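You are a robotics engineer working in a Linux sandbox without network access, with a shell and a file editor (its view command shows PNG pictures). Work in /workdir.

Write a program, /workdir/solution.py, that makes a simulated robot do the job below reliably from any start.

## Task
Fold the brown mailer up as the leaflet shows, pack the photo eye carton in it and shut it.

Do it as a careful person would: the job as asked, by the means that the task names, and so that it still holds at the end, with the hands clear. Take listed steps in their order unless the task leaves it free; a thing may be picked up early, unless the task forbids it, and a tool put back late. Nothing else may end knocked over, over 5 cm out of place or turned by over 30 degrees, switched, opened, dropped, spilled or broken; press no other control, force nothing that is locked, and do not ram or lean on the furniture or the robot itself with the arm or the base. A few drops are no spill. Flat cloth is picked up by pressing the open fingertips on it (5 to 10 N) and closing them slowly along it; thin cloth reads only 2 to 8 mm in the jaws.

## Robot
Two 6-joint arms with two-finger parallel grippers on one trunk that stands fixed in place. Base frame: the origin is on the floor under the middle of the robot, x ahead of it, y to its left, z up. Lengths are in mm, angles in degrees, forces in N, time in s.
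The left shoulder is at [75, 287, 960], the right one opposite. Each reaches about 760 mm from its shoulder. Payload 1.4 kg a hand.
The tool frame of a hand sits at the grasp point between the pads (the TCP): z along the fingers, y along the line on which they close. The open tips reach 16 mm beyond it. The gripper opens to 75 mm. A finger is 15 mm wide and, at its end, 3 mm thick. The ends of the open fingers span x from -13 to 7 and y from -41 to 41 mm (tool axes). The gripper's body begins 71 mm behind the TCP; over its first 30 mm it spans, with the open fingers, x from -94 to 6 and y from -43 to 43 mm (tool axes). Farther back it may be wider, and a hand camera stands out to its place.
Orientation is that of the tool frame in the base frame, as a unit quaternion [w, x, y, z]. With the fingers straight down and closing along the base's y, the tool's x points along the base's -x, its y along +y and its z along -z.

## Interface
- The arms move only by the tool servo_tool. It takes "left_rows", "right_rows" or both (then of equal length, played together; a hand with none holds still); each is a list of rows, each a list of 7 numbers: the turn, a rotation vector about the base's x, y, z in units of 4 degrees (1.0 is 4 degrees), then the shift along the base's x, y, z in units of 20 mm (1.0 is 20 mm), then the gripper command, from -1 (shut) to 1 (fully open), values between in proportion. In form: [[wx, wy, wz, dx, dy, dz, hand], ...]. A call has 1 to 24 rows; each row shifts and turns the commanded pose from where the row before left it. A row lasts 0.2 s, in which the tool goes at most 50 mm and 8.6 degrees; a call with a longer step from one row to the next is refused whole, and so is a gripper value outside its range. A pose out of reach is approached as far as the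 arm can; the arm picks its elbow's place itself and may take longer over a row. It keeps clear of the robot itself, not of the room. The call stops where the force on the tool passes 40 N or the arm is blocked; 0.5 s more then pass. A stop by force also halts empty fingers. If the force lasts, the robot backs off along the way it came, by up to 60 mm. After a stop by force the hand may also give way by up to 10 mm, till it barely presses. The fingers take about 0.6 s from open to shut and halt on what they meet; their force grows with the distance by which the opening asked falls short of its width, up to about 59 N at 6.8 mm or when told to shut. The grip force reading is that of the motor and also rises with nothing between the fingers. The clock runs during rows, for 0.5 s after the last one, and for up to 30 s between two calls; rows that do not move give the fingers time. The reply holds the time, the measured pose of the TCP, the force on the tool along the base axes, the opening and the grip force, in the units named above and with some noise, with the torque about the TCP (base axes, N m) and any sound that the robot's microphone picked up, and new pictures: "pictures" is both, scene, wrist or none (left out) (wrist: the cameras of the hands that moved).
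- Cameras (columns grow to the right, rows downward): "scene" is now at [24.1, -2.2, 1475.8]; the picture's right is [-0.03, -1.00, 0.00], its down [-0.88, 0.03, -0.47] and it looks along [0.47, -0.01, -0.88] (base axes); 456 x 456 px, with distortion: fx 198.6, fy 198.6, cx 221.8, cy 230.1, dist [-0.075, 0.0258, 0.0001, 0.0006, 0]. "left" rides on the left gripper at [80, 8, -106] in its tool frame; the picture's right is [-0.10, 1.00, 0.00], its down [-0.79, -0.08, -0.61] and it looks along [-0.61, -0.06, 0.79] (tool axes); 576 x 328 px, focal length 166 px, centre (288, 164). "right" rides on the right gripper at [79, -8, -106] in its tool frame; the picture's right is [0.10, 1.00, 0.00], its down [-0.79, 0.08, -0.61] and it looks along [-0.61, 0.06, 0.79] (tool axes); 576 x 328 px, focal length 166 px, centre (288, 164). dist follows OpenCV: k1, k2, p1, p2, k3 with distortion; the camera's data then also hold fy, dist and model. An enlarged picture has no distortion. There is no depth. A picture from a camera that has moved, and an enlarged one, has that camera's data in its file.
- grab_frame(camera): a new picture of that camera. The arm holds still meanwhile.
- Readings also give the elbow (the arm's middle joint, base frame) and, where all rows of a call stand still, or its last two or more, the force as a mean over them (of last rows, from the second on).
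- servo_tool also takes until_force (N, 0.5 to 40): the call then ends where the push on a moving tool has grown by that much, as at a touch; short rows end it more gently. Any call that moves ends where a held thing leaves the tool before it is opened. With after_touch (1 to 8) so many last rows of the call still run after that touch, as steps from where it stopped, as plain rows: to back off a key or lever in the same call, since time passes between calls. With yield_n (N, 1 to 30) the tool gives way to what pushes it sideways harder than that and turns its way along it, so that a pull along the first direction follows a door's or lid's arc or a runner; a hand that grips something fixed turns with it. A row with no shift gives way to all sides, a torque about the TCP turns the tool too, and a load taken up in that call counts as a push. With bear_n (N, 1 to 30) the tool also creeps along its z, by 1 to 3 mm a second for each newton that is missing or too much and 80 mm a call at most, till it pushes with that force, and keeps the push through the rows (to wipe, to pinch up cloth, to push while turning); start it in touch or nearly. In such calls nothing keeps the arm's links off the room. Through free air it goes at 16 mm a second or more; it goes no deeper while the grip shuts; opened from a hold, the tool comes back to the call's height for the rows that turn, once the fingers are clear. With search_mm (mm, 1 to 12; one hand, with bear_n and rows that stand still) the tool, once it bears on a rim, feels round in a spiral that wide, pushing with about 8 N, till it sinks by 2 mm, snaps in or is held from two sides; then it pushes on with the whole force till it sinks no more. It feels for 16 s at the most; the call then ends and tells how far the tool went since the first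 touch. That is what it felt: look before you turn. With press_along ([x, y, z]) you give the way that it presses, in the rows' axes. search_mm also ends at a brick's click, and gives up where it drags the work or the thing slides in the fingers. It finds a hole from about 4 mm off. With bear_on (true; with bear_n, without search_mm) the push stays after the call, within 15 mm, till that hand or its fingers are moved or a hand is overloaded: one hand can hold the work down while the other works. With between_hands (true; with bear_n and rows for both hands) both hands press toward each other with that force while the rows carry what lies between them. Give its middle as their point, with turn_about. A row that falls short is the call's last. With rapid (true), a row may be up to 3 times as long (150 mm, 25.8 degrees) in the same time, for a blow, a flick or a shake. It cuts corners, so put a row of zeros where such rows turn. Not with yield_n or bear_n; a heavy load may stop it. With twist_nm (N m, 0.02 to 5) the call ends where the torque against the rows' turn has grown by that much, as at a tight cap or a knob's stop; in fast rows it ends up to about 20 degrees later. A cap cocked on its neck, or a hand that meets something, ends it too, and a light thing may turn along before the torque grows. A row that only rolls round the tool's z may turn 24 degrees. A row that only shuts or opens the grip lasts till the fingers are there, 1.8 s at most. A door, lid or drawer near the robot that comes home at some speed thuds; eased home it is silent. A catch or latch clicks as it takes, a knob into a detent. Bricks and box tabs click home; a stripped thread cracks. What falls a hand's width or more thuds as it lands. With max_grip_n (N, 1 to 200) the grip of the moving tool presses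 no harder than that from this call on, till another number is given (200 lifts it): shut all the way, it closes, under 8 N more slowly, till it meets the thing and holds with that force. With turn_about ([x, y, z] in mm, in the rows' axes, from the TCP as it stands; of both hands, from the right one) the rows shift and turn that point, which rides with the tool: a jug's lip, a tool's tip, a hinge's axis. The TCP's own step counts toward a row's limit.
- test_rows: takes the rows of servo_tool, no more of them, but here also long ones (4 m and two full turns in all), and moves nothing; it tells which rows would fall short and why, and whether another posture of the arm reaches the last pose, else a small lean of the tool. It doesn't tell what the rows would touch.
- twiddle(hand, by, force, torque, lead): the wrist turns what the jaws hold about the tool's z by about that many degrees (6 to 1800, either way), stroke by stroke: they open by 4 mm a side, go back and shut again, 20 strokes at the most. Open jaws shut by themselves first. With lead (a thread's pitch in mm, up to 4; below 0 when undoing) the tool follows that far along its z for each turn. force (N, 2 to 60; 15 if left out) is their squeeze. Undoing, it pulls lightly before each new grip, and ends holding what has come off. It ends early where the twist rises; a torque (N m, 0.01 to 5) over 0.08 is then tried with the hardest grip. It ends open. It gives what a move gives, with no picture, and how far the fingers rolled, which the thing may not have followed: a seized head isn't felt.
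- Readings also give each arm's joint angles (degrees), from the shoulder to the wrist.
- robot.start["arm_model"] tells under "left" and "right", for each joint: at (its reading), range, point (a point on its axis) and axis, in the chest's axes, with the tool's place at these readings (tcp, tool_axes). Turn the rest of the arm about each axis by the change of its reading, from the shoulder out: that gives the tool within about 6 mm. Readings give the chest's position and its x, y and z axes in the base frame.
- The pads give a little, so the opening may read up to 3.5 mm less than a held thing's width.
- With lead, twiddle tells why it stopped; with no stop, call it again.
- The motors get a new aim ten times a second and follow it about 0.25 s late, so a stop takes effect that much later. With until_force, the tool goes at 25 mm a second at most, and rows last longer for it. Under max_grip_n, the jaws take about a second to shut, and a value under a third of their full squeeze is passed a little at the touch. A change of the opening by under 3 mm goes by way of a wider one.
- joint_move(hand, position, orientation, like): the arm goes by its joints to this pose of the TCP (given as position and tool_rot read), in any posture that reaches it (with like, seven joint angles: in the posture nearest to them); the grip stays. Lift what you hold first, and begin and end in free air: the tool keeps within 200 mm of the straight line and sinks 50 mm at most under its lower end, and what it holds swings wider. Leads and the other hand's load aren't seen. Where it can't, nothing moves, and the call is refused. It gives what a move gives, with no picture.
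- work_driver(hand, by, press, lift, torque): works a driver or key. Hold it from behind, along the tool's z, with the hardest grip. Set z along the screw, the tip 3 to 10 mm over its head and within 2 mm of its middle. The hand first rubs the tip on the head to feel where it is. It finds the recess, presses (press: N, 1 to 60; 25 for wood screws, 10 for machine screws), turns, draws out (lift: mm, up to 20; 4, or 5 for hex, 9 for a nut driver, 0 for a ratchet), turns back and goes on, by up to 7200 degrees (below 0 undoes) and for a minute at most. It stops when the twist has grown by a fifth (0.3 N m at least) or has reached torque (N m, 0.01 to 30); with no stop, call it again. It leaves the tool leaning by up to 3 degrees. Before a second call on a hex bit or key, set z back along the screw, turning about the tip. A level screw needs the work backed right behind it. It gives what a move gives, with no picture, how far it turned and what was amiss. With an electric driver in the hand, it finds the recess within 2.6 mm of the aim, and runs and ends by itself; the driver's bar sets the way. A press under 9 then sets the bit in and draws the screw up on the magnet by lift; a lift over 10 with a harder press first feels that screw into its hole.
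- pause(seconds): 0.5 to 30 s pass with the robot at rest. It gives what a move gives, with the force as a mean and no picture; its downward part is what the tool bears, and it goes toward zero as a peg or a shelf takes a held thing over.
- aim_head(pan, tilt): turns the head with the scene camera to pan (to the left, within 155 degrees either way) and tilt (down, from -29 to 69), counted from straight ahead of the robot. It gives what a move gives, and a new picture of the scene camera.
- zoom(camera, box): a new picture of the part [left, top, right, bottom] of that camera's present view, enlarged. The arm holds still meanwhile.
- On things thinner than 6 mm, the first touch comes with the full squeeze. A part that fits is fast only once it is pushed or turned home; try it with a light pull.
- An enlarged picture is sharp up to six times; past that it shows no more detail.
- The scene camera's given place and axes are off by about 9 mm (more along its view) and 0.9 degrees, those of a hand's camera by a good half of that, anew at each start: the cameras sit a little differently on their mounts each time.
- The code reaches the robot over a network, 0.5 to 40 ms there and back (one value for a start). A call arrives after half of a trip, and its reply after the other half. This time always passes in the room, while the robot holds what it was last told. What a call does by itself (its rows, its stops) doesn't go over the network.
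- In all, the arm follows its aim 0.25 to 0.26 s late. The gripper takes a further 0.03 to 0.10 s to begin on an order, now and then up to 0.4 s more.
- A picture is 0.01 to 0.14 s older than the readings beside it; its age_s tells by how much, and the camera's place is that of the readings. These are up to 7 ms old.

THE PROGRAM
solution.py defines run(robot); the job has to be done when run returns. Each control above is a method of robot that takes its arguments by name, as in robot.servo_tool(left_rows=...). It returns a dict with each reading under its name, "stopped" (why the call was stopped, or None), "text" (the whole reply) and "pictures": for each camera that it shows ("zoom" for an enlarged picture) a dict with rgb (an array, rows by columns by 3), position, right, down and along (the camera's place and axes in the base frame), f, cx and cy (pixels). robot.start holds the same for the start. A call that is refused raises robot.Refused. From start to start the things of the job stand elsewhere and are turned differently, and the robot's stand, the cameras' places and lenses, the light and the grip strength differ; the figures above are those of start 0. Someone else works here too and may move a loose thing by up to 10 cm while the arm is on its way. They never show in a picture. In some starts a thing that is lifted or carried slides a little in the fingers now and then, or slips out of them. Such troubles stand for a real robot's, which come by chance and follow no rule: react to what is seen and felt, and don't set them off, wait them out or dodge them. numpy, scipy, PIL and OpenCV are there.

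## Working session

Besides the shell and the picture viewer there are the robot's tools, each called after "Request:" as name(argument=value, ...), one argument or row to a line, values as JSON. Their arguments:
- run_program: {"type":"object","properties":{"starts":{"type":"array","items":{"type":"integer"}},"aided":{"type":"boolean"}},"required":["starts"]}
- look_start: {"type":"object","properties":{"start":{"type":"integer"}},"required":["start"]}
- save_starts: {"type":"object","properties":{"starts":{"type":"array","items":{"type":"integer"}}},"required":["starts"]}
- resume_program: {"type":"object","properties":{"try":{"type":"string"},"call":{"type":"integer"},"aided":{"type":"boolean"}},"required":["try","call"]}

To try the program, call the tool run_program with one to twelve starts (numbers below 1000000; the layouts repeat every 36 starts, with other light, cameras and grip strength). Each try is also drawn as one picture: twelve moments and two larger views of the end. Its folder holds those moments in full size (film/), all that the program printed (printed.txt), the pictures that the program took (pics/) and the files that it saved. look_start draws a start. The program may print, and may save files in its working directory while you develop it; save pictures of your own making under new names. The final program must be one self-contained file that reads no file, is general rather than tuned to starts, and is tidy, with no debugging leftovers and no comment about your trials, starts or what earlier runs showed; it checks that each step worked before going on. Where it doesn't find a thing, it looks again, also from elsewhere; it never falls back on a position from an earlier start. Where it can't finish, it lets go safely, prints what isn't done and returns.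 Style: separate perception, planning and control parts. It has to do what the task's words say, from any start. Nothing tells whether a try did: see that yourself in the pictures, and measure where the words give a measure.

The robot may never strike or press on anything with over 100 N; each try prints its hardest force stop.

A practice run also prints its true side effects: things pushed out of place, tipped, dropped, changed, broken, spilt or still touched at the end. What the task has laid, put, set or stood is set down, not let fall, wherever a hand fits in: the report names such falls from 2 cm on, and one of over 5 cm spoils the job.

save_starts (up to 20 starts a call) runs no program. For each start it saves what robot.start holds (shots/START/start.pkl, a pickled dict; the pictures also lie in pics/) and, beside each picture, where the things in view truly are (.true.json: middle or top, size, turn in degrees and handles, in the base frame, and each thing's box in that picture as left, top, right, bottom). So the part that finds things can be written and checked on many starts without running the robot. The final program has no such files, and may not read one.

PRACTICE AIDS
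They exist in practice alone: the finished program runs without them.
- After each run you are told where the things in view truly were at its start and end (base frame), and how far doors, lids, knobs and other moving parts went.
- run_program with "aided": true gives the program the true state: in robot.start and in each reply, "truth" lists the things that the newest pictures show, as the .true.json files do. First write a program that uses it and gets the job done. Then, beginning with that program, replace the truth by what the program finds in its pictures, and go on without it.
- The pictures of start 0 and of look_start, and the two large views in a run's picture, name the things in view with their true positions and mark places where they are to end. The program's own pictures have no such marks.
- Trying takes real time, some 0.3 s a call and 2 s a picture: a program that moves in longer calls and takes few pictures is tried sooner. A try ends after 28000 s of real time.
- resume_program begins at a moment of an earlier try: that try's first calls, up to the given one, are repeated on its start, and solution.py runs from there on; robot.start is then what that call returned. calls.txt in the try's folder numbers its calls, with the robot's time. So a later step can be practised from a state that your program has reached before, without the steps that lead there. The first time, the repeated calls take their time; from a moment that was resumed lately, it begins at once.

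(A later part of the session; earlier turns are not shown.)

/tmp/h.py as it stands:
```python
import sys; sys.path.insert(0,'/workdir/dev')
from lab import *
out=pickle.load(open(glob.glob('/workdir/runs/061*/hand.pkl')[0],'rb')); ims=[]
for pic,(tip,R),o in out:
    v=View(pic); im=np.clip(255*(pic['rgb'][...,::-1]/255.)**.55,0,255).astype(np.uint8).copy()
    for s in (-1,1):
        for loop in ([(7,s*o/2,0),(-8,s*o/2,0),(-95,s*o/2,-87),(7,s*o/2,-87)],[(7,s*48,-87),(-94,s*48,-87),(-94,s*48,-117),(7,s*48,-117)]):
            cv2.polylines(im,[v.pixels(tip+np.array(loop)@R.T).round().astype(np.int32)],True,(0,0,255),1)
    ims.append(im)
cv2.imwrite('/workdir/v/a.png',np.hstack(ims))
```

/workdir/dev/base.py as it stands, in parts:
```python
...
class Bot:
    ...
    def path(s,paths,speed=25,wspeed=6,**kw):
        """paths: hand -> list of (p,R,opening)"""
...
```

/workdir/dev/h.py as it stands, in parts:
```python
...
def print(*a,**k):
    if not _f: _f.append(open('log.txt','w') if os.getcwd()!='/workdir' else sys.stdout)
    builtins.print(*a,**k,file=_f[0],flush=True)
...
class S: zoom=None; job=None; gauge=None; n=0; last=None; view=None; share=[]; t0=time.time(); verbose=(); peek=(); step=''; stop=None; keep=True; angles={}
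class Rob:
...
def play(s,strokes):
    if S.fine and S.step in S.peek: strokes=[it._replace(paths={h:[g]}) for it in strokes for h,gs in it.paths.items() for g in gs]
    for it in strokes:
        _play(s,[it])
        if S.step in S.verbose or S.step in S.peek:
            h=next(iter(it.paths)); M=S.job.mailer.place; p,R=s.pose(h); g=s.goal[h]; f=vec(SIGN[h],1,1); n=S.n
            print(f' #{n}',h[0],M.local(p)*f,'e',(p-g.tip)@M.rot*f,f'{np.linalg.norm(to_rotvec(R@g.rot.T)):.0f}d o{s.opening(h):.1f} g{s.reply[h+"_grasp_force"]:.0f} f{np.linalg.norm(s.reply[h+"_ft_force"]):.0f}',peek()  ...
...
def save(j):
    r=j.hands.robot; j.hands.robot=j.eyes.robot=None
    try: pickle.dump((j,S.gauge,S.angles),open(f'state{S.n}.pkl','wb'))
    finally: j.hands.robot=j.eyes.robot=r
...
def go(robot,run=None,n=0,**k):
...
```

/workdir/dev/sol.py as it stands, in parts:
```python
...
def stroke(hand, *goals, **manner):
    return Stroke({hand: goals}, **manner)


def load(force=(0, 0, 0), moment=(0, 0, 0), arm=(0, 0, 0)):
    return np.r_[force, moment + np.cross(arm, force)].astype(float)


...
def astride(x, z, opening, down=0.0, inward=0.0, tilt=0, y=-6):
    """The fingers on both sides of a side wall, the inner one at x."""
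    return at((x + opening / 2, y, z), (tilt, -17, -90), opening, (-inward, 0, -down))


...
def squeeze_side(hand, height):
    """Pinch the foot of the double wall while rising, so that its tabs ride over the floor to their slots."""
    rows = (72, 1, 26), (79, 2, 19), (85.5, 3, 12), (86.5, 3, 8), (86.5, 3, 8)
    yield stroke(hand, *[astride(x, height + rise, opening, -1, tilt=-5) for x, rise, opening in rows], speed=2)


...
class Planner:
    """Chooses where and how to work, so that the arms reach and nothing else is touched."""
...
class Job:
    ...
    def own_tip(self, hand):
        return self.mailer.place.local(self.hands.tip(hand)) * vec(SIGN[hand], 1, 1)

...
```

```bash
cd /workdir; cat src/a_geom.py src/b_card.py; cat dev/h.py
```

```text
"""Fold the brown mailer, pack the photo eye carton in it and shut the lid.

Lengths are in mm, angles in degrees, forces in N. The parts, in order: geometry, models of the
card and of the arms, perception, planning, control, and the job itself.
"""
import re
from collections import namedtuple
from itertools import chain, product

import cv2
import numpy as np
from scipy import ndimage
from scipy.optimize import least_squares
from scipy.spatial.distance import cdist
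from scipy.spatial.transform import Rotation

# ---------------------------------------------------------------------------------- geometry

EX, EY, EZ = np.eye(3)
LEVEL = EX + EY
HANDS = ('left', 'right')
OTHER = {'left': 'right', 'right': 'left'}
SIGN = {'left': -1, 'right': 1}
TABLE = 730.0


class Failure(Exception):
    """A step could not be finished."""


def vec(*values):
    return np.array(values, float)


def sin(angle):
    return np.sin(np.radians(angle))


def cos(angle):
    return np.cos(np.radians(angle))


def bearing(v):
    return np.degrees(np.arctan2(v[1], v[0]))


def wrap(angle, period=360):
    return (angle + period / 2) % period - period / 2


def unit(v):
    v = np.asarray(v, float)
    return v / (np.linalg.norm(v, axis=-1, keepdims=True) + 1e-12)


def turn(axis, angle):
    """Rotation matrix about a unit axis."""
    x, y, z = axis
    k = np.array([[0, -z, y], [z, 0, -x], [-y, x, 0]])
    return np.eye(3) + sin(angle) * k + (1 - cos(angle)) * k @ k


def from_rotvec(v):
    return turn(unit(v), np.linalg.norm(v))


def to_rotvec(rot):
    return Rotation.from_matrix(rot).as_rotvec(degrees=True)


def blend(rot0, rot1, share):
    return from_rotvec(to_rotvec(rot1 @ rot0.T) * share) @ rot0


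def axes(z, x):
    """Orientation with the given z, and with its x as near to the given one as can be."""
    z = unit(z)
    x = unit(np.asarray(x, float) - z * (z @ x))
    return np.column_stack([x, np.cross(z, x), z])


class Place:
    """A frame lying on the table top."""

    def __init__(self, x, y, yaw):
        self.origin, self.yaw, self.rot = vec(x, y, TABLE), yaw, turn(EZ, yaw)

    def world(self, points):
        return self.origin + np.asarray(points, float) @ self.rot.T

    def local(self, points):
        return (np.asarray(points, float) - self.origin) @ self.rot

    def values(self):
        return vec(*self.origin[:2], self.yaw)


def between(start, end, share):
    change = end.values() - start.values()
    return Place(*(start.values() + share * vec(*change[:2], wrap(change[2]))))


class Line(namedtuple('Line', 'normal offset')):
    """A straight line on the table; its normal points away from the robot."""

    def beyond(self, points):
        return points @ self.normal - self.offset


# ---------------------------------------------------------------------------- model: the card
# The mailer's frame lies under the middle of its floor: x to its right, y toward its lid.

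HALF = 1.5
Panel = namedtuple('Panel', 'parent hinge outward outline')


def mirrored(outline):
    return [(-x, y) for x, y in outline[::-1]]


def flipped(outline):
    return [(x, -y) for x, y in outline[::-1]]


def cut_pattern():
    """The panels of the flat blank, each with the crease that joins it to its parent."""
    def whole(half):
        return half + mirrored(half)

    def band(half):
        return half + flipped(half)

    panels = {
        'floor': Panel(None, (0, 0), (0, 1), whole([(93, -56.5), (93, 56.5)])),
        'front': Panel('floor', (0, -56.5), (0, -1), whole(
            [(0.01, -98.3), (5.5, -99.8), (9.5, -103.8), (11, -109.3), (90, -109.3), (90, -56.5)])),
        'back': Panel('floor', (0, 56.5), (0, 1), whole([(90, 56.5), (90, 109.4)])),
        'lid': Panel('back', (0, 109.4), (0, 1), whole([(82.4, 109.4), (82.4, 218.7)])),
        'flap': Panel('lid', (0, 218.7), (0, 1), whole(
            [(77.2, 218.7), (77.2, 243), (74.5, 254), (66.5, 262.2), (56, 265)]))}
    ear = [(90, 59.5), (138.3, 59.5), (142.3, 63.5), (142.3, 91.3), (117, 105.3), (90, 107.3)]
    wing = [(82.4, 112.3), (89, 113.3), (96, 117.3), (104, 124), (112, 133.5), (119, 144.5),
            (125.8, 158), (125.8, 196.3), (82.4, 211.8)]
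    outer = band([(93, -56.5), (99, -57.8), (146, -57.8)])
    top = band([(146, -53.6), (153, -53.4)])
    inner = band([(153, -53.4), (204, -50.6), (204, -39.5), (206.7, -38), (206.7, -21), (204, -19.5)])
    for side in HANDS:
        for name, parent, x, outline in (
                ('front ear', 'front', 90, flipped(ear)), ('back ear', 'back', 90, ear),
                ('wing', 'lid', 82.4, wing), ('outer', 'floor', 93, outer),
                ('top', side + ' outer', 146, top), ('inner', side + ' top', 153, inner)):
            panels[f'{side} {name}'] = Panel(parent, (x * SIGN[side], 0), (SIGN[side], 0),
                                             outline if side == 'right' else mirrored(outline))
    return panels


PANELS = cut_pattern()
NAMES = list(PANELS)
SLOTS = [[(s * x, t * y) for x, y in ((84.5, 17.8), (89, 17.8), (89, 41.3), (84.5, 41.3))]
         for s in (1, -1) for t in (1, -1)]


def panel_poses(angles):
    """For each panel (rot, shift), which take its flat mid-plane points to the mailer's frame."""
    poses = {'floor': (np.eye(3), vec(0, 0, HALF))}
    for name in NAMES[1:]:
        panel = PANELS[name]
        rot, shift = poses[panel.parent]
        fold = turn((panel.outward[1], -panel.outward[0], 0), angles.get(name, 0.0))
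        hinge = vec(*panel.hinge, 0)
        poses[name] = rot @ fold, shift + rot @ (hinge - fold @ hinge)
    return poses


def hangs_on(name, other):
    """Whether a panel moves with the crease of the other."""
    return name is not None and (name == other or hangs_on(PANELS[name].parent, other))


def crease_length(name):
    panel = PANELS[name]
    ends = [p for p in np.array(panel.outline) if abs((p - panel.hinge) @ panel.outward) < 0.1]
    return np.ptp(np.array(ends) @ vec(panel.outward[1], panel.outward[0]))


def rest_angle(peak):
    """The angle to which a crease springs back once it has been folded this far."""
    return 0.6 * max(peak - 18, 0)


def crease_moment(name, angle, peak=0):
    """The moment in N mm that holds a crease at this angle."""
    return 0.009 * crease_length(name) * (angle - rest_angle(max(peak, angle)))


def rim_samples(step=4.0):
    """Rows of (panel, x, y, outward x, outward y, joined panel or -1) along all outlines."""
    outlines = [np.array(PANELS[name].outline, np.float32) for name in NAMES]
    loops = [(i, loop, 1) for i, loop in enumerate(outlines)]
    loops += [(0, np.array(slot, np.float32), -1) for slot in SLOTS]
    rows = []
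    for index, loop, sense in loops:
        sense *= np.sign(cv2.contourArea(loop, True))
        for a, b in zip(loop, np.roll(loop, -1, 0)):
            length = np.linalg.norm(b - a)
            if length < 5:
                continue
            along = (b - a) / length
            outward = sense * vec(along[1], -along[0])
            count = max(1, int((length - 2) / step))
            for share in (np.arange(count) + 0.5) / count:
                point = a + along * (1 + share * (length - 2))
                probe = tuple(map(float, point + 0.5 * outward))
                joined = [i for i, other in enumerate(outlines)
                          if i != index and cv2.pointPolygonTest(other, probe, False) > 0]
                rows.append((index, *point, *outward, joined[0] if joined else -1))
    return np.array(rows)


RIM = rim_samples()


def card_grid(step=9.0):
    """Rows of (panel, x, y) that cover the blank."""
    rows = [RIM[::2, :3]]
    for index, name in enumerate(NAMES):
        outline = np.array(PANELS[name].outline, np.float32)
        (x0, y0), (x1, y1) = outline.min(0), outline.max(0)
        rows.append([(index, x, y) for x in np.arange(x0 + 3.5, x1, step) for y in np.arange(y0 + 3.5, y1, step)
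                     if cv2.pointPolygonTest(outline, (float(x), float(y)), False) > 0])
    return np.vstack(rows)


GRID = card_grid()


def card_points(angles, rows=GRID, lift=0.0):
    """Where these rows of (panel, x, y) lie in the mailer's frame."""
    poses = panel_poses(angles)
    rots, shifts = (np.array([poses[name][k] for name in NAMES]) for k in (0, 1))
    index = rows[:, 0].astype(int)
    return np.einsum('kij,kj->ki', rots[index], np.c_[rows[:, 1:3], np.zeros(len(rows)) + lift]) + shifts[index]


class Mailer(namedtuple('Mailer', 'place angles')):
    """Where the mailer lies and how far each of its creases is folded."""

    def points(self, rows=GRID, lift=0.0):
        return self.place.world(card_points(self.angles, rows, lift))

    def bent(self, angles):
        return Mailer(self.place, {**self.angles, **angles})

    def angle(self, name):
        return self.angles.get(name, 0.0)


class Carton(namedtuple('Carton', 'place size floor', defaults=(0.0,))):
    """A block that stands at this height over the table."""
    SIZES = (95, 48, 26), (95, 26, 48)

    def shell(self, counts=(9, 6, 3)):
        shares = product(*(np.linspace(-0.5, 0.5, count) for count in counts))
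        return self.place.world((np.array(list(shares)) + 0.5 * EZ) * self.size + self.floor * EZ)

    def corners(self):
        return self.shell((2, 2, 2))

    def gap(self, points):
        outside = np.abs(self.place.local(points) - EZ * (self.floor + self.size[2] / 2)) - vec(*self.size) / 2
        return np.linalg.norm(np.maximum(outside, 0), axis=-1) + np.minimum(outside.max(-1), 0)
"""dev harness: logs estimates against the truth, saves looks and states"""
import sys,pickle,glob,os,time,builtins,traceback
sys.path.insert(0,'/workdir/dev')
import sol
from sol import *
np.set_printoptions(precision=1,suppress=True,linewidth=220)
_f=[]
def print(*a,**k):
    if not _f: _f.append(open('log.txt','w') if os.getcwd()!='/workdir' else sys.stdout)
    builtins.print(*a,**k,file=_f[0],flush=True)
sol.print=print
TN={'left outer wall':'left outer','left wall top':'left top','left inner wall':'left inner','right outer wall':'right outer','right wall top':'right top','right inner wall':'right inner','front wall':'front','back wall':'back','lid':'lid','tuck flap':'flap','left lid wing':'left wing','right lid wing':'right wing','left front ear':'left front ear','right front ear':'right front ear','left back ear':'left back ear','right back ear':'right back ear'}
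AB=dict(zip(TN.values(),'Lo Lt Li Ro Rt Ri F B lid flap Lw Rw LF RF LB RB'.split()))
def truth(r): return {t['name']:t for t in r.get('truth',[])}
def tangles(r):
    T=truth(r); return {a:T['brown mailer '+k]['now'] for k,a in TN.items() if 'brown mailer '+k in T}
def tplace(r):
    T=truth(r); m=T.get('brown mailer')
    if m is None: return None
    A=[(0,0)];B=[m['centre'][:2]]
    for k,v in(('left outer wall',(-93,0)),('right outer wall',(93,0)),('front wall',(0,-56.5)),('back wall',(0,56.5))):
        t=T.get('brown mailer '+k)
        if t: A.append(v);B.append(t['pivot'][:2])
    A=np.array(A,float);B=np.array(B,float); a=A-A.mean(0);b=B-B.mean(0)
    y=np.radians(m['yaw']); s=(a[:,0]*b[:,1]-a[:,1]*b[:,0]).sum()+4000*np.sin(y); c=(a*b).sum()+4000*np.cos(y)
    yaw=np.degrees(np.arctan2(s,c)); return Place(*(B.mean(0)-turn(EZ,yaw)[:2,:2]@A.mean(0)),yaw)
def extra(r): return [l for l in r['text'].split('\n') if not l.startswith(('left_','right_','chest','head','time','left joints','right joints','stops so far'))]
class S: zoom=None; job=None; gauge=None; n=0; last=None; view=None; share=[]; t0=time.time(); verbose=(); peek=(); step=''; stop=None; keep=True; angles={}
class Rob:
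    def __init__(s,robot): s._r=robot; s.start=robot.start; s.Refused=robot.Refused
    def __getattr__(s,k):
        f=getattr(s._r,k)
        def g(**a):
            r=f(**a); S.n+=1; S.last=r; S.angles.update(tangles(r))
            if k=='servo_tool':
                e=extra(r)
                for h in HANDS:
                    push=np.linalg.norm(r[h+'_ft_force']); key=S.step+':'+h[0]
                    if push>32: S.force[key]=max(S.force.get(key,0),round(push))
                if (r['stopped'] or e) and 'left the tool' not in (r['stopped'] or ''): print(f'   #{S.n} !',*[x[:110] for x in e or [r['stopped']]])
            return r
        return g
def gauged(P):
    if P is None or S.gauge is None: return P
    a,b=S.gauge; return Place(*b.world(a.local(P.origin))[:2],P.yaw-a.yaw+b.yaw)
_blank=Job.find_blank
def find_blank(s):
    r=_blank(s)
    if r and tplace(S.last): S.gauge=(tplace(S.last),s.mailer.place)
    return r
Job.find_blank=find_blank
_fit=sol.measure_mailer
def fit(view,*a):
    r=_fit(view,*a); S.share.append(r[1])
    if len(S.share)==1: S.view=view; S.zoom0=S.zoom
    return r
sol.measure_mailer=fit
_scene=Eyes.scene
def scene(s,*a,**k):
    v=_scene(s,*a,**k); S.zoom=S.last; return v
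Eyes.scene=scene
_look=Job.look
def look(s,expected=None,doubtful=(),search=False,**k):
    S.share=[]; start=s.mailer
    try: _look(s,expected,doubtful,search,**k)
    finally:
        P=gauged(tplace(S.last)); A=tangles(S.last); m=s.mailer; t=''
        if P: t=f'err{P.local(m.place.origin)[:2]}{wrap(m.place.yaw-P.yaw):.1f} mv{start.place.local(P.origin)[:2].round()}{wrap(P.yaw-start.place.yaw):.0f} '
        names=[n for n in NAMES[1:] if n in doubtful or n in (expected or ()) and not n.endswith(('top','inner')) or (n in A and abs(A[n]-m.angle(n))>(14 if 'ear' in n or n.endswith(('top','inner')) else 6))]
        t+=' '.join(f"{AB[n]}{m.angle(n):.0f}/{A[n]:.0f}" if n in A else f"{AB[n]}{m.angle(n):.0f}/?" for n in names)
        print(f'#{S.n} look',sys._getframe(1).f_code.co_name,' '.join(f'{x:.2f}' for x in S.share),t)
        if S.keep and S.view is not None:
            v=S.view; pic=S.zoom0['pictures']['zoom']
            pickle.dump(dict(n=S.n,pic={**pic,'rgb':cv2.imencode('.png',pic['rgb'])[1]},position=v.position,rot=v.rot,hidden=np.packbits(v.hidden),start=(start.place.values(),start.angles),expected=expected,doubtful=doubtful,search=search,true=(P and P.values(),A),est=(m.place.values(),m.angles),step=S.step,who=sys._getframe(1).f_code.co_name),open('looks.pkl','ab'))
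Job.look=look
def peek(tag=''):
    j=S.job; r=S.last
    try: j.eyes.scene(j.mailer.bent({'back':60}).points(),10)
    except Exception as e: print('peek failed',e)
    A=tangles(S.last); P=gauged(tplace(S.last)); M=j.mailer.place; T=truth(S.last)
    w=[T['brown mailer '+k]['centre'] for k in ('tuck flap','lid','right lid wing','left lid wing') if 'brown mailer '+k in T]
    if 'back' not in A and w and P: c=tplace(S.last).local(w[0]); A['back']=bearing((c[1]-56.5,c[2]-1.5))
    return ' '.join(f'{AB[k]}={v:.0f}' for k,v in A.items() if abs(v)>1.5 and (not S.only or AB[k] in S.only))+(f' dM{M.local(P.origin)[:2]}{wrap(P.yaw-M.yaw):.0f}' if P else '')
S.only=(); S.fine=False
_play=Hands.play
def play(s,strokes):
    if S.fine and S.step in S.peek: strokes=[it._replace(paths={h:[g]}) for it in strokes for h,gs in it.paths.items() for g in gs]
    for it in strokes:
        _play(s,[it])
        if S.step in S.verbose or S.step in S.peek:
            h=next(iter(it.paths)); M=S.job.mailer.place; p,R=s.pose(h); g=s.goal[h]; f=vec(SIGN[h],1,1); n=S.n
            print(f' #{n}',h[0],M.local(p)*f,'e',(p-g.tip)@M.rot*f,f'{np.linalg.norm(to_rotvec(R@g.rot.T)):.0f}d o{s.opening(h):.1f} g{s.reply[h+"_grasp_force"]:.0f} f{np.linalg.norm(s.reply[h+"_ft_force"]):.0f}',peek() if S.step in S.peek and not it.settle else '')
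Hands.play=play
_track=Hands.track
def track(s,hand,goals,step,*a):
    _track(s,hand,goals,step,*a); S.terr.append(np.linalg.norm(s.tip(hand)-s.goal[hand].tip))
S.terr=[]; S.force={}
Hands.track=track
def save(j):
    r=j.hands.robot; j.hands.robot=j.eyes.robot=None
    try: pickle.dump((j,S.gauge,S.angles),open(f'state{S.n}.pkl','wb'))
    finally: j.hands.robot=j.eyes.robot=r
_attempt=Job.attempt
class Halt(Exception): pass
def attempt(s,text,step,*a,**k):
    S.step=step+''.join('_'+x[0] for x in a)
    if S.step==S.stop: raise Halt
    save(s); print(f'== #{S.n} {S.step} t{time.time()-S.t0:.0f}')
    if S.tries: k['tries']=S.tries
    return _attempt(s,text,step,*a,**k)
S.tries=None
Job.attempt=attempt
_places=Planner.places
def places(s,start,cartons):
    r=_places(s,start,cartons); print('places',f'd{s.edge.offset:.0f}',len(cartons),*[f'{n[:2]}({p.origin[0]:.0f},{p.origin[1]:.0f},{p.yaw:.0f})' for n,p in r[0].items()],f'{r[1]:.1f}'); return r
Planner.places=places
_carton=sol.find_carton
def carton(view,mask,floor=0.0):
    c,miss=_carton(view,mask,floor); T=truth(S.last).get('photo eye carton')
    if mask is view.yellow:
        t=''
        if c and T:
            P=gauged(Place(*T['centre'][:2],T['yaw'])); t=f"err{P.local(c.place.origin)[:2]}{wrap(c.place.yaw-P.yaw,180):.0f} z{T['centre'][2]-730:.0f} tilt{T['tilt']}"
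        print(f'#{S.n} carton',sys._getframe(1).f_code.co_name,c and c.place.values().round(),c and c.size[2],f'{miss:.1f}',t)
    return c,miss
sol.find_carton=carton
_transfer=Planner.transfer
def transfer(s,c,m):
    r=_transfer(s,c,m); print('transfer',f'{r[2]:.1f} back',-r[1].rot[:,2]@m.place.rot,'x',r[1].rot[:,0]@m.place.rot); return r
Planner.transfer=transfer
def go(robot,run=None,n=0,**k):
    for a,b in k.items(): setattr(S,a,b)
    rob=Rob(robot); S.n=n; S.last=robot.start
    if run:
        j,S.gauge,S.angles=pickle.load(open(glob.glob(f'/workdir/runs/{run}/state{n}.pkl')[0],'rb')); j.hands.robot=j.eyes.robot=rob
        if j.planner: j.planner.stages=Planner(j.planner.arms,None,None,None).stages
    else: j=Job(rob)
    S.job=j
    if 'prep' in k: k['prep'](j)
    try:
        j.work(); print('DONE',' '.join(f'{AB[k]}={v:.0f}' for k,v in S.angles.items()))
    except Halt: save(j); print(f'== #{S.n} halted')
    except Failure as f: save(j); print('GAVE UP',f,' '.join(f'{AB[k]}={v:.0f}' for k,v in S.angles.items()))
    except Exception: print(traceback.format_exc()[-900:])
    print('track',np.array(S.terr).round().max(initial=0),*[f'{k}{v}' for k,v in S.force.items()])
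    print(f'calls {S.n} real {time.time()-S.t0:.0f}s cpu {time.process_time():.0f}s sim {j.hands.reply["time"]:.0f}s')
def pick(robot,*cands,**common):
    def gap(c):
        j=pickle.load(open(glob.glob(f'/workdir/runs/{c[0]}/state{c[1]}.pkl')[0],'rb'))[0]
        return abs(j.hands.reply['time']-robot.start['time'])+sum(np.abs(np.array(j.hands.reply[h+'_position'])-robot.start[h+'_position']).sum() for h in HANDS)
    c=min(cands,key=gap); go(robot,c[0],c[1],**{**common,**c[2]})
```

Request:
resume_program(
  try="runs/117_start0",
  call=342,
  aided=true,
)

```text
start 0: the program ran to its end; ended at 677 s after 46 calls; force stops 0; side effects: mailer right roll is still touched; picture: runs/122_start0/film.png
truly, at the start (base frame, mm): brown mailer middle [348.0, 27.0, 731.0], turned -37.0 degrees; photo eye carton middle [558.0, -109.0, 743.0], turned 79.0 degrees; brown mailer inside top [350.0, 30.0, 733.0], turned -37.0 degrees; brown mailer left outer wall middle [252.0, 98.0, 731.0], turned to -0.0 degrees (shut 90.0, open 0.0); brown mailer left wall top middle [228.0, 116.0, 731.0], turned to 0.0 degrees (shut 90.0, open 0.0); brown mailer left inner wall middle [204.0, 133.0, 731.0], turned to 0.0 degrees (shut 90.0, open 0.0); brown mailer left back ear middle [305.0, 161.0, 731.0], turned to 0.0 degrees (shut 90.0, open 0.0); brown mailer left front ear middle [207.0, 29.0, 731.0], turned to -0.0 degrees (shut 90.0, open 0.0); brown mailer back wall middle [398.0, 94.0, 731.0], turned to -0.0 degrees (shut 90.0, open 0.0); brown mailer front wall middle [299.0, -40.0, 731.0], turned to 0.0 degrees (shut 90.0, open 0.0); brown mailer left lid wing middle [365.0, 220.0, 731.0], turned to 0.0 degrees (shut 90.0, open 0.0); brown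 mailer lid middle [446.0, 159.0, 731.0], turned to -0.0 degrees (shut 90.0, open 0.0); brown mailer right outer wall middle [444.0, -45.0, 731.0], turned to -0.0 degrees (shut 90.0, open 0.0); brown mailer right back ear middle [489.0, 24.0, 731.0], turned to 0.0 degrees (shut 90.0, open 0.0); brown mailer right front ear middle [392.0, -107.0, 731.0], turned to -0.0 degrees (shut 90.0, open 0.0); brown mailer right wall top middle [468.0, -62.0, 731.0], turned to 0.0 degrees (shut 90.0, open 0.0)
truly, at the end (base frame, mm): brown mailer middle [383.0, 51.0, 731.0], turned -91.0 degrees; photo eye carton middle [382.0, 32.0, 746.0], turned 88.0 degrees; brown mailer inside top [387.0, 51.0, 733.0], turned -91.0 degrees; brown mailer right wall top middle [381.0, -39.0, 785.0], turned to 89.6 degrees (shut 90.0, open 0.0); brown mailer right inner wall middle [381.0, -35.0, 759.0], turned to 89.7 degrees (shut 90.0, open 0.0); brown mailer right outer wall middle [381.0, -42.0, 758.0], turned to 89.6 degrees (shut 90.0, open 0.0); brown mailer right back ear middle [415.0, -40.0, 759.0], turned to 89.5 degrees (shut 90.0, open 0.0); brown mailer right front ear middle [349.0, -38.0, 757.0], turned to 89.5 degrees (shut 90.0, open 0.0); brown mailer right lid wing middle [448.0, -51.0, 840.0], turned to -0.8 degrees (shut 90.0, open 0.0); brown mailer back wall middle [442.0, 50.0, 758.0], turned to 84.8 degrees (shut 90.0, open 0.0); brown mailer lid middle [449.0, 50.0, 839.0], turned to -0.2 degrees (shut 90.0, open 0.0); brown mailer front wall middle [326.0, 52.0, 758.0], turned to 88.3 degrees (shut 90.0, open 0.0); brown mailer tuck flap middle [456.0, 50.0, 916.0], turned to 0.5 degrees (shut 90.0, open 0.0); brown mailer left lid wing middle [432.0, 132.0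, 842.0], turned to 89.8 degrees (shut 90.0, open 0.0); brown mailer left wall top middle [385.0, 141.0, 785.0], turned to 81.2 degrees (shut 90.0, open 0.0); brown mailer left inner wall middle [384.0, 137.0, 760.0], turned to 97.9 degrees (shut 90.0, open 0.0)
truly, parts that move: brown mailer left outer wall turns from 90 (shut) to 0 (open) degrees: -0 at the start, -0 to 89.5 on the way, 89.5 at the end; brown mailer left wall top turns from 90 (shut) to 0 (open) degrees: 0 at the start, 0 to 81.2 on the way, 81.2 at the end; brown mailer left inner wall turns from 90 (shut) to 0 (open) degrees: 0 at the start, 0 to 97.9 on the way, 97.9 at the end; brown mailer left back ear turns from 90 (shut) to 0 (open) degrees: 0 at the start, 0 to 89.4 on the way, 89.4 at the end; brown mailer left front ear turns from 90 (shut) to 0 (open) degrees: -0 at the start, -0 to 89.5 on the way, 89.5 at the end; brown mailer back wall turns from 90 (shut) to 0 (open) degrees: -0 at the start, -0 to 85 on the way, 84.8 at the end; brown mailer front wall turns from 90 (shut) to 0 (open) degrees: 0 at the start, 0 to 88.4 on the way, 88.3 at the end; brown mailer left lid wing turns from 90 (shut) to 0 (open) degrees: 0 at the start, 0 to 172 on the way, 89.8 at the end
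```

Request:
resume_program(
  try="runs/117_start4",
  call=197,
  aided=true,
)

```text
start 4: the program ran to its end; ended at 435 s after 59 calls; force stops 0; side effects: none; picture: runs/123_start4/film.png
truly, at the start (base frame, mm): brown mailer middle [377.0, 166.0, 731.0], turned -13.0 degrees; photo eye carton middle [664.0, -98.0, 743.0], turned 39.0 degrees; brown mailer inside top [378.0, 170.0, 733.0], turned -13.0 degrees; brown mailer left back ear middle [283.0, 271.0, 731.0], turned to 0.0 degrees (shut 90.0, open 0.0); brown mailer back wall middle [395.0, 247.0, 731.0], turned to -0.0 degrees (shut 90.0, open 0.0); brown mailer left lid wing middle [315.0, 350.0, 731.0], turned to 0.0 degrees (shut 90.0, open 0.0); brown mailer lid middle [413.0, 326.0, 731.0], turned to -0.0 degrees (shut 90.0, open 0.0); brown mailer left outer wall middle [260.0, 192.0, 731.0], turned to -0.0 degrees (shut 90.0, open 0.0); brown mailer left wall top middle [231.0, 199.0, 731.0], turned to 0.0 degrees (shut 90.0, open 0.0); brown mailer left inner wall middle [202.0, 205.0, 731.0], turned to 0.0 degrees (shut 90.0, open 0.0); brown mailer tuck flap middle [430.0, 402.0, 731.0], turned to -0.0 degrees (shut 90.0, open 0.0); brown mailer left front ear middle [247.0, 111.0, 731.0], turned to -0.0 degrees (shut 90.0, open 0.0); brown mailer right back ear middle [507.0, 220.0, 731.0], turned to 0.0 degrees (shut 90.0, open 0.0); brown mailer front wall middle [359.0, 85.0, 731.0], turned to 0.0 degrees (shut 90.0, open 0.0); brown mailer right lid wing middle [512.0, 305.0, 731.0], turned to 0.0 degrees (shut 90.0, open 0.0); brown mailer right outer wall middle [494.0, 139.0, 731.0], turned to -0.0 degrees (shut 90.0, open 0.0)
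truly, at the end (base frame, mm): brown mailer middle [464.0, 1.0, 731.0], turned -58.0 degrees; photo eye carton middle [664.0, -98.0, 743.0], turned 39.0 degrees; brown mailer inside top [468.0, 4.0, 733.0], turned -58.0 degrees; brown mailer right front ear middle [472.0, -129.0, 756.0], turned to -4.0 degrees (shut 90.0, open 0.0)
truly, parts that move: brown mailer left back ear turns from 90 (shut) to 0 (open) degrees: 0 at the start, 0 to 90 on the way, 79.9 at the end; brown mailer back wall turns from 90 (shut) to 0 (open) degrees: -0 at the start, -0 to 86.4 on the way, 81.4 at the end; brown mailer left lid wing turns from 90 (shut) to 0 (open) degrees: 0 at the start, 0 to 1.6 on the way, 0.5 at the end; brown mailer lid turns from 90 (shut) to 0 (open) degrees: -0 at the start, -0.3 to 0.8 on the way, -0.3 at the end; brown mailer left outer wall turns from 90 (shut) to 0 (open) degrees: -0 at the start, -0 to 90.5 on the way, 51.5 at the end; brown mailer left wall top turns from 90 (shut) to 0 (open) degrees: 0 at the start, 0 to 99 on the way, 52.3 at the end; brown mailer left inner wall turns from 90 (shut) to 0 (open) degrees: 0 at the start, 0 to 112.1 on the way, 63.2 at the end; brown mailer tuck flap turns from 90 (shut) to 0 (open) degrees: -0 at the start, -0 to 0.1 on the way, 0.1 at the end
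```

```bash
cd /workdir; ls -dt runs/* | head -3; for d in $(ls -dt runs/* | head -2); do echo $d; cat $d/log.txt; done
```

```text
runs/123_start4
runs/122_start0
runs/121_start14
runs/123_start4
== #197 lock_side_l t0
 #198 r [-18.9 -55.8 139.1] e [-4.9  0.7  0.5] 1d o2.2 g50 f6 F=89 B=72 LF=86 dM[-48.3   1.5]0
 #200 r [ 66.6 -61.4  24.3] e [ 2.9 -3.7  0.7] 2d o2.2 g50 f8 F=88 B=72 LF=82 dM[ 3.8 -3.6]-1
#202 look lock_side 0.89 err[-0.1  0.4]-0.1 mv[ 4. -4.]-1 Lo21/?
 #207 l [217.6   7.7  14.8] e [-0.4 -0.3 -0.2] 0d o0.1 g38 f1 
 #208 l [179.9   5.4  39.9] e [-0.1 -2.6 -0.1] 0d o0.1 g38 f3 Lo=30 Lt=2 F=88 B=72 LF=82 LB=75 dM[ 0.1 -0.3]0
 #210 l [96.5 -1.8 96.8] e [-1.5 -1.8  1.3] 2d o0.1 g38 f5 Lo=88 Lt=5 Li=4 F=88 LF=89 LB=89 B=73 dM[-0.1 -0.5]0
 #212 l [108.2  73.1  89.7] e [ 4.6 -0.3 -3.3] 1d o74.5 g0 f6 Lo=85 Lt=5 Li=4 F=87 LF=89 LB=88 B=73 dM[ 0.1 -0.3]0
 #214 l [107.2  13.7  93. ] e [ 3.7  8.3 -0. ] 2d o74.7 g2 f5 Lo=85 Lt=5 Li=5 F=90 LF=89 LB=89 B=93 dM[ 0.3 -0.7]0
 #216 l [101.8 -19.9  92.4] e [ 4.8 -3.9 -2.6] 2d o0.0 g35 f6 Lo=86 Lt=3 Li=2 F=87 LF=89 LB=89 B=87 dM[ 0.3 -0.7]0
 #218 l [ 68.4 -16.8  72.1] e [ 7.6 -0.8  0.6] 1d o0.0 g34 f7 Lo=90 Lt=52 Li=12 F=87 B=86 LF=90 LB=90 dM[ 0.3 -0.7]0
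 #220 l [ 73.7 -17.4  55. ] e [ 1.7 -7.4 -3. ] 1d o50.1 g0 f6 Lo=90 Lt=84 Li=10 F=87 B=86 LF=90 LB=90 dM[ 0.3 -0.7]0
 #222 l [ 76.7 -15.   29.8] e [ 0.2 -9.   1.8] 1d o40.9 g0 f8 Lo=90 Lt=99 Li=31 F=87 B=86 LF=90 LB=90 dM[ 0.3 -0.7]0
 #224 l [ 84.5 -12.2  22.6] e [ 3.  -6.2  2.6] 1d o28.4 g8 f4 Lo=88 Lt=97 Li=54 F=87 B=86 LF=89 LB=89 dM[ 0.9 -0.5]0
 #226 l [87.9 -9.9 27.7] e [-2.6 -3.9  2.1] 1d o9.0 g31 f3 Lo=90 Lt=69 Li=111 F=87 B=86 LF=90 LB=90 dM[3.2 1.1]-0
 #228 l [ 90.8 -12.5  10.6] e [ -2.7  -6.5 -10.1] 1d o14.1 g1 f2 Lo=90 Lt=70 Li=108 F=87 B=86 LF=90 LB=90 dM[2.4 0.4]0
 #230 l [ 87.  -11.2   5.6] e [ 0.  -5.2 -1.4] 1d o22.4 g0 f7 Lo=90 Lt=70 Li=108 F=87 B=86 LF=90 LB=90 dM[2.4 0.4]0
 #232 l [89.1 -8.   8.6] e [-1.4 -2.  -0. ] 1d o9.4 g32 f2 Lo=90 Lt=69 Li=111 F=87 B=85 LF=90 LB=90 dM[2.9 0.6]0
 #234 l [88.7 -9.7  4.1] e [-4.8 -3.7  2.5] 1d o13.9 g0 f8 Lo=90 Lt=70 Li=109 F=87 B=85 LF=90 LB=90 dM[3. 0.]0
 #236 l [87.8 -7.5  5.7] e [ 0.8 -1.5 -1.3] 1d o22.0 g0 f6 Lo=90 Lt=70 Li=108 F=87 B=85 LF=90 LB=90 dM[3. 0.]0
 #238 l [89.  -6.8  8.1] e [-1.5 -0.8 -0.5] 1d o9.7 g27 f2 Lo=90 Lt=68 Li=112 F=87 B=84 LF=90 LB=90 dM[3. 0.]0
 #240 l [89.6 -7.4  3.9] e [-3.9 -1.4  2.7] 1d o14.4 g0 f11 Lo=90 Lt=70 Li=109 F=87 B=84 LF=90 LB=90 dM[3. 0.]0
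 #242 l [83.7 -7.8  8.4] e [-3.3 -1.8  1.4] 1d o22.4 g1 f6 Lo=89 Lt=72 Li=95 F=87 B=84 LF=89 LB=89 dM[3. 0.]0
 #244 l [87.9 -6.3 10.5] e [-2.6 -0.3 -0.9] 1d o9.3 g26 f2 Lo=90 Lt=68 Li=112 F=87 B=84 LF=90 LB=90 dM[3.7 0.8]0
 #246 l [87.  -7.8  4.2] e [-6.5 -1.8  0.7] 1d o14.3 g1 f9 Lo=90 Lt=70 Li=106 F=87 B=84 LF=90 LB=90 dM[3.3 0.1]0
 #248 l [84.1 -8.6  6.1] e [-2.9 -2.6 -0.9] 1d o22.3 g0 f4 Lo=89 Lt=69 Li=99 F=87 B=84 LF=89 LB=89 dM[3.3 0.1]0
 #250 l [202.7 -11.2 123.2] e [ 2.7 -1.2 -1.8] 2d o35.1 g0 f3 Lo=52 Lt=52 Li=63 F=87 B=82 LF=84 dM[ 0.2 -0.1]1
#252 look lock_side 0.73 err[0.6 0.5]-0.4 mv[ 0. -0.]1 B83/82 LF81/84 LB81/? Lo51/52
Trouble in the step "lock the side wall on the left": the tabs have not clicked home.
GAVE UP lock the side wall on the left Lo=52 Lt=52 Li=63 B=81 lid=-0 flap=0 Lw=0 Rw=1 LF=82 LB=80 RB=-13 Ro=1 Rt=0 F=80 RF=-4 Ri=0
track 0.0
calls 256 real 92s cpu 3s sim 435s
runs/122_start0
== #342 fold_wing_l t0
#343 look lean_on 0.97 err[-0.4  0.7]0.2 mv[ 0. -1.]-0 
 #349 r [85.5 15.8 70.1] e [ 1.5 -0.2  0.1] 0d o0.1 g46 f4 
 #350 r [84.1 15.1 60.3] e [ 0.1 -0.9  0.3] 0d o0.1 g45 f5 B=85 dM[ 0.4 -0.8]-0
 #352 r [85.2 13.6 58.1] e [ 1.2 -2.4 -1.9] 1d o0.1 g45 f11 B=85 dM[ 0.4 -0.8]-0
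#354 look lean_on 0.96 err[-0.3  0.7]0.2 mv[ 0. -1.]-0 
#355 look fold_wing 0.97 err[-0.2  0.7]0.2 mv[ 0. -1.]-0 Lw0/?
 #360 l [130.3  70.2 144.4] e [-0.3  0.6  0.8] 0d o49.8 g0 f4 
 #361 l [110.8  64.8 120.2] e [ 1.4 -2.7 -2.3] 1d o49.8 g0 f2 B=85 dM[ 0.2 -0.7]-0
 #363 l [110.3  68.  119.4] e [ 0.9  0.5 -3.1] 0d o2.0 g58 f3 B=85 dM[ 0.2 -0.7]-0
 #366 l [ 79.2  38.2 122.2] e [-0.8 -2.6 -3. ] 1d o2.2 g59 f4 Lw=93 B=84 dM[ 0.2 -0.8]0
 #368 l [ 98.   43.1 121.7] e [ 0.2 -2.4 -3. ] 1d o1.9 g59 f4 B=85 Lw=56 dM[ 0.2 -0.9]0
 #370 l [115.5  25.3 160.1] e [-0.6  2.6  1.1] 0d o16.2 g0 f4 B=85 Lw=46 dM[ 0.2 -0.9]0
 #376 l [142.9  64.9 123.6] e [ 0.6 -0.1  0.8] 0d o37.0 g0 f4 
 #377 l [ 93.   51.8 118.6] e [ 0.6 -7.8 -4.6] 2d o47.9 g0 f6 B=85 lid=-2 Lw=82 dM[ 0.2 -0.9]0
 #379 l [ 70.2  59.  118.3] e [ 3.2 -0.4 -5. ] 0d o34.2 g0 f3 B=85 lid=-2 Lw=116 dM[0.2 0.2]-0
 #381 l [ 68.1  66.7 120. ] e [ 5.7  1.4 -2.7] 1d o4.3 g8 f5 B=85 Lw=172 dM[0.2 0.2]-0
 #383 l [106.5  59.3 116.8] e [ 2.2  0.2 -6.6] 1d o49.7 g0 f2 B=85 Lw=90 dM[0.2 0.3]-1
 #385 l [140.8  60.3 121.2] e [ 1.4  1.1 -2.2] 1d o49.7 g0 f6 B=85 Lw=90 dM[0.2 0.3]-1
#388 look fold_wing 0.95 err[-0.4  0.6]0.0 mv[0. 0.]-0 Lw91/90
== #388 halted
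track 0.0
calls 388 real 54s cpu 3s sim 677s
```

```bash
cd /workdir; head -c 600 runs/117_start0/calls.txt; echo; for s in 0 1 3 7 8 10 12 14 17; do echo "s$s: $(grep -n -E 'click|== .*(lock_side|tuck_ears_r|pack)' runs/117_start$s/log.txt | sed -E 's/^[0-9]+://; s/ t[0-9]+//; s/== //; s/ +/ /g; s/! heard://' | tr '\n' ';')"; done
cat > solution.py <<'E'
import sys; sys.path.insert(0,'/workdir/dev')
from h import *
def squeeze(hand,height):
    save(S.job); print('saved',S.n); S.peek=(S.step,); S.fine=True
    yield from squeeze_side(hand,height)
def rub(hand,height):
    yield stroke(hand,*[astride(86.5,height-sink,8,force,tilt=-4) for sink,force in ((0,6),(2,12),(4,18),(6,24))],speed=4)
    yield stroke(hand, astride(80, 11, 18, 1, tilt=-4), astride(76, 7, 22, tilt=-4), speed=4)
sol.squeeze_side=squeeze; sol.rub_side_down=rub
def run(robot):
    go(robot,'117_start4',197,only=('B','Lo','Lt','Li'),stop='tuck_ears_r',tries=1,prep=lambda j:setattr(S,'peek',()))
E
sed -i 's/^    save(S.job); print(.saved.,S.n); S.peek=(S.step,); S.fine=True/    if S.job and S.step: save(S.job); print("saved",S.n); S.peek=(S.step,); S.fine=True/' solution.py
```

```text
1 3.0 s servo_tool
2 3.0 s zoom
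3 3.4 s zoom
4 3.5 s zoom
5 4.2 s zoom
6 4.2 s zoom
7 7.9 s servo_tool
8 8.6 s servo_tool
9 8.6 s grab_frame
10 11.9 s servo_tool
11 12.6 s servo_tool
12 12.6 s grab_frame
13 14.7 s servo_tool
14 15.4 s servo_tool
15 15.4 s grab_frame
16 20.8 s servo_tool
17 21.5 s servo_tool
18 22.2 s servo_tool
19 22.2 s grab_frame
20 24.2 s servo_tool
21 24.9 s servo_tool
22 24.9 s grab_frame
23 28.4 s servo_tool
24 29.2 s servo_tool
25 29.2 s grab_frame
26 30.5 s servo_tool
27 33.7 s servo_tool
28 33.7 s zoom
29 37.7 s servo_tool
30 38.4 s servo_tool
31 38.4 s grab_frame
32 
s0: #200 lock_side_l; #235  click, click;#238 tuck_ears_r;#272 lock_side_r; #305  click, click;#308 pack;
s1: #191 lock_side_l; #225  click, click;#228 tuck_ears_r;#260 lock_side_r; #295  click, click;#298 pack;
s3: #197 lock_side_l; #214  click, click;#217 tuck_ears_r;#247 lock_side_r; #264  click, click;#267 pack;
s7: #241 lock_side_l; #275  click, click;#278 tuck_ears_r;#304 lock_side_r; #323  click, click;#326 pack;
s8: #187 lock_side_l; #212  click, click;#215 tuck_ears_r;#246 lock_side_r;Trouble in the step "lock the side wall on the right": the tabs have not clicked home.; #300  click, click;#303 pack;
s10: #212 lock_side_l; #234  click, click;#236 tuck_ears_r;#267 lock_side_r; #302  click, click;#305 pack;
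s12: #230 lock_side_l; #264  click, click;#267 tuck_ears_r;#301 lock_side_r; #328  click, click;#331 pack;
s14: #330 lock_side_l; #357  click, click;#359 tuck_ears_r;#391 lock_side_r; #413  click, click;#415 pack;
s17: #236 lock_side_l; #271  click, click;#274 tuck_ears_r;#305 lock_side_r; #323  click, click;#326 pack;
```

Request:
resume_program(
  try="runs/117_start4",
  call=197,
  aided=true,
)

```text
start 4: the program ran to its end; ended at 406 s after 35 calls; force stops 0; side effects: mailer front is still touched; picture: runs/124_start4/film.png
truly, at the start (base frame, mm): brown mailer middle [377.0, 166.0, 731.0], turned -13.0 degrees; photo eye carton middle [664.0, -98.0, 743.0], turned 39.0 degrees; brown mailer inside top [378.0, 170.0, 733.0], turned -13.0 degrees; brown mailer left back ear middle [283.0, 271.0, 731.0], turned to 0.0 degrees (shut 90.0, open 0.0); brown mailer back wall middle [395.0, 247.0, 731.0], turned to -0.0 degrees (shut 90.0, open 0.0); brown mailer left lid wing middle [315.0, 350.0, 731.0], turned to 0.0 degrees (shut 90.0, open 0.0); brown mailer lid middle [413.0, 326.0, 731.0], turned to -0.0 degrees (shut 90.0, open 0.0); brown mailer left outer wall middle [260.0, 192.0, 731.0], turned to -0.0 degrees (shut 90.0, open 0.0); brown mailer left wall top middle [231.0, 199.0, 731.0], turned to 0.0 degrees (shut 90.0, open 0.0); brown mailer left inner wall middle [202.0, 205.0, 731.0], turned to 0.0 degrees (shut 90.0, open 0.0); brown mailer tuck flap middle [430.0, 402.0, 731.0], turned to -0.0 degrees (shut 90.0, open 0.0); brown mailer left front ear middle [247.0, 111.0, 731.0], turned to -0.0 degrees (shut 90.0, open 0.0); brown mailer right back ear middle [507.0, 220.0, 731.0], turned to 0.0 degrees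 (shut 90.0, open 0.0); brown mailer front wall middle [359.0, 85.0, 731.0], turned to 0.0 degrees (shut 90.0, open 0.0); brown mailer right lid wing middle [512.0, 305.0, 731.0], turned to 0.0 degrees (shut 90.0, open 0.0); brown mailer right outer wall middle [494.0, 139.0, 731.0], turned to -0.0 degrees (shut 90.0, open 0.0)
truly, at the end (base frame, mm): brown mailer middle [463.0, 0.0, 731.0], turned -60.0 degrees; photo eye carton middle [664.0, -98.0, 743.0], turned 39.0 degrees; brown mailer inside top [466.0, 2.0, 733.0], turned -60.0 degrees; brown mailer right front ear middle [469.0, -129.0, 757.0], turned to -4.1 degrees (shut 90.0, open 0.0); brown mailer front wall middle [413.0, -29.0, 758.0], turned to 87.1 degrees (shut 90.0, open 0.0); brown mailer right outer wall middle [524.0, -103.0, 732.0], turned to 0.9 degrees (shut 90.0, open 0.0); brown mailer right wall top middle [539.0, -129.0, 732.0], turned to 0.5 degrees (shut 90.0, open 0.0); brown mailer right inner wall middle [553.0, -154.0, 733.0], turned to 0.3 degrees (shut 90.0, open 0.0); brown mailer right back ear middle [576.0, -66.0, 756.0], turned to -13.0 degrees (shut 90.0, open 0.0); brown mailer left lid wing middle [468.0, 121.0, 840.0], turned to 0.8 degrees (shut 90.0, open 0.0); brown mailer back wall middle [513.0, 30.0, 758.0], turned to 86.0 degrees (shut 90.0, open 0.0); brown mailer left wall top middle [417.0, 78.0, 785.0], turned to 83.2 degrees (shut 90.0, open 0.0); brown mailer right lid wing middle [570.0, -54.0, 840.0], turned to 1.1 degrees (shut 90.0, open 0.0); brown mailer left outer wall middle [415.0, 81.0, 758.0], turned to 89.5 degrees (shut 90.0, open 0.0); brown mailer lid middle [519.0, 34.0, 839.0], turned to -1.5 degrees (shut 90.0, open 0.0); brown mailer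 left front ear middle [389.0, 61.0, 758.0], turned to 89.5 degrees (shut 90.0, open 0.0)
truly, parts that move: brown mailer left back ear turns from 90 (shut) to 0 (open) degrees: 0 at the start, 0 to 90.1 on the way, 89.5 at the end; brown mailer back wall turns from 90 (shut) to 0 (open) degrees: -0 at the start, -0 to 86.9 on the way, 86 at the end; brown mailer left lid wing turns from 90 (shut) to 0 (open) degrees: 0 at the start, 0 to 1.3 on the way, 0.8 at the end; brown mailer lid turns from 90 (shut) to 0 (open) degrees: -0 at the start, -1.5 to 0.9 on the way, -1.5 at the end; brown mailer left outer wall turns from 90 (shut) to 0 (open) degrees: -0 at the start, -0 to 90.5 on the way, 89.5 at the end; brown mailer left wall top turns from 90 (shut) to 0 (open) degrees: 0 at the start, 0 to 99.1 on the way, 83.2 at the end; brown mailer left inner wall turns from 90 (shut) to 0 (open) degrees: 0 at the start, 0 to 110.2 on the way, 96 at the end; brown mailer tuck flap turns from 90 (shut) to 0 (open) degrees: -0 at the start, -0 to 0.1 on the way, 0.1 at the end
```

```bash
cd /workdir; d=$(ls -dt runs/* | head -1); echo $d; cat $d/log.txt
```

```text
runs/124_start4
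== #197 lock_side_l t0
#200 look lock_side 0.89 err[0.2 1. ]-0.2 mv[ 3. -4.]-1 Lo20/?
saved 211
 #212 l [88.1 -7.5 27.9] e [-2.4 -1.5  2.4] 0d o9.6 g18 f2 Lo=90 Lt=70 Li=110 B=86 dM[2.9 0.6]-0
 #214 l [89.7 -8.5 23.9] e [-0.8 -2.5 -3.9] 0d o9.5 g18 f6 Lo=90 Lt=70 Li=110 B=86 dM[ 2.5 -0.1]0
 #216 l [90.1 -9.6 22.5] e [-0.4 -3.6 -3.4] 0d o9.6 g18 f6 Lo=90 Lt=70 Li=110 B=86 dM[ 2.5 -0.1]0
 #218 l [ 90.6 -11.   20.5] e [ 0.1 -5.  -3.3] 1d o9.6 g19 f17 Lo=90 Lt=70 Li=110 B=86 dM[ 2.5 -0.1]0
 #220 l [ 90.4 -11.3  19.2] e [-0.1 -5.3 -2.7] 1d o9.4 g19 f22 Lo=90 Lt=74 Li=106 B=86 dM[ 2.5 -0.1]0
   #222 ! heard: click, click
 #222 l [ 93.5 -12.8   5.3] e [ 4.5 -6.8 -5.7] 2d o18.2 g0 f7 Lo=90 Lt=83 Li=97 B=86 dM[ 2.  -0.1]0
 #224 l [ 90.6 -10.2   6.7] e [ 3.6 -4.2 -0.3] 1d o22.1 g0 f6 Lo=90 Lt=83 Li=96 B=86 dM[ 2.  -0.1]0
 #226 l [ 96.5 -10.   16.8] e [ 7.  -4.  -3.2] 2d o35.0 g0 f4 Lo=90 Lt=83 Li=96 B=86 dM[ 2.  -0.1]0
 #228 l [86.6 -4.6 88.5] e [-2.9  1.4 -1.5] 1d o35.0 g0 f2 Lo=90 Lt=83 Li=96 B=85 dM[ 2.1 -0.2]0
 #230 l [201.9 -10.2 122.7] e [ 1.9 -0.2 -2.3] 2d o35.0 g0 f3 Lo=90 Lt=83 B=86 dM[ 2.  -0.1]0
#232 look lock_side 0.69 err[-0.3  0.5]0.2 mv[ 2. -0.]0 B87/86 LF90/90 LB90/? Lo89/90
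== #232 halted
track 0.0
calls 232 real 63s cpu 2s sim 406s
```

```bash
cd /workdir; cat >> dev/h.py <<'E'
def load_job(robot,run,n,**k):
    for a,b in k.items(): setattr(S,a,b)
    rob=Rob(robot); S.n=n; S.last=robot.start
    j,S.gauge,S.angles=pickle.load(open(f'/workdir/runs/{run}/state{n}.pkl','rb')); j.hands.robot=j.eyes.robot=rob
    j.planner.stages=Planner(j.planner.arms,None,None,None).stages; S.job=j; S.step='x'; return j
E
cat > solution.py <<'E'
import sys; sys.path.insert(0,'/workdir/dev')
from h import *
def rub(hand,height):
    yield stroke(hand,*[astride(86.5,height-sink,13,force,-7,tilt=-5) for sink,force in ((0,0),(2,5),(6,9),(11,12),(16,12))],speed=4)
def run(robot):
    j=load_job(robot,'124_start4',211,only=('B','Lo','Lt','Li'),peek=('x',))
    h='left'
    j.play(squeeze_side(h,j.own_tip(h)[2])); S.fine=True
    j.play(rub(h,j.own_tip(h)[2]))
E
```

```text
(no output)
```

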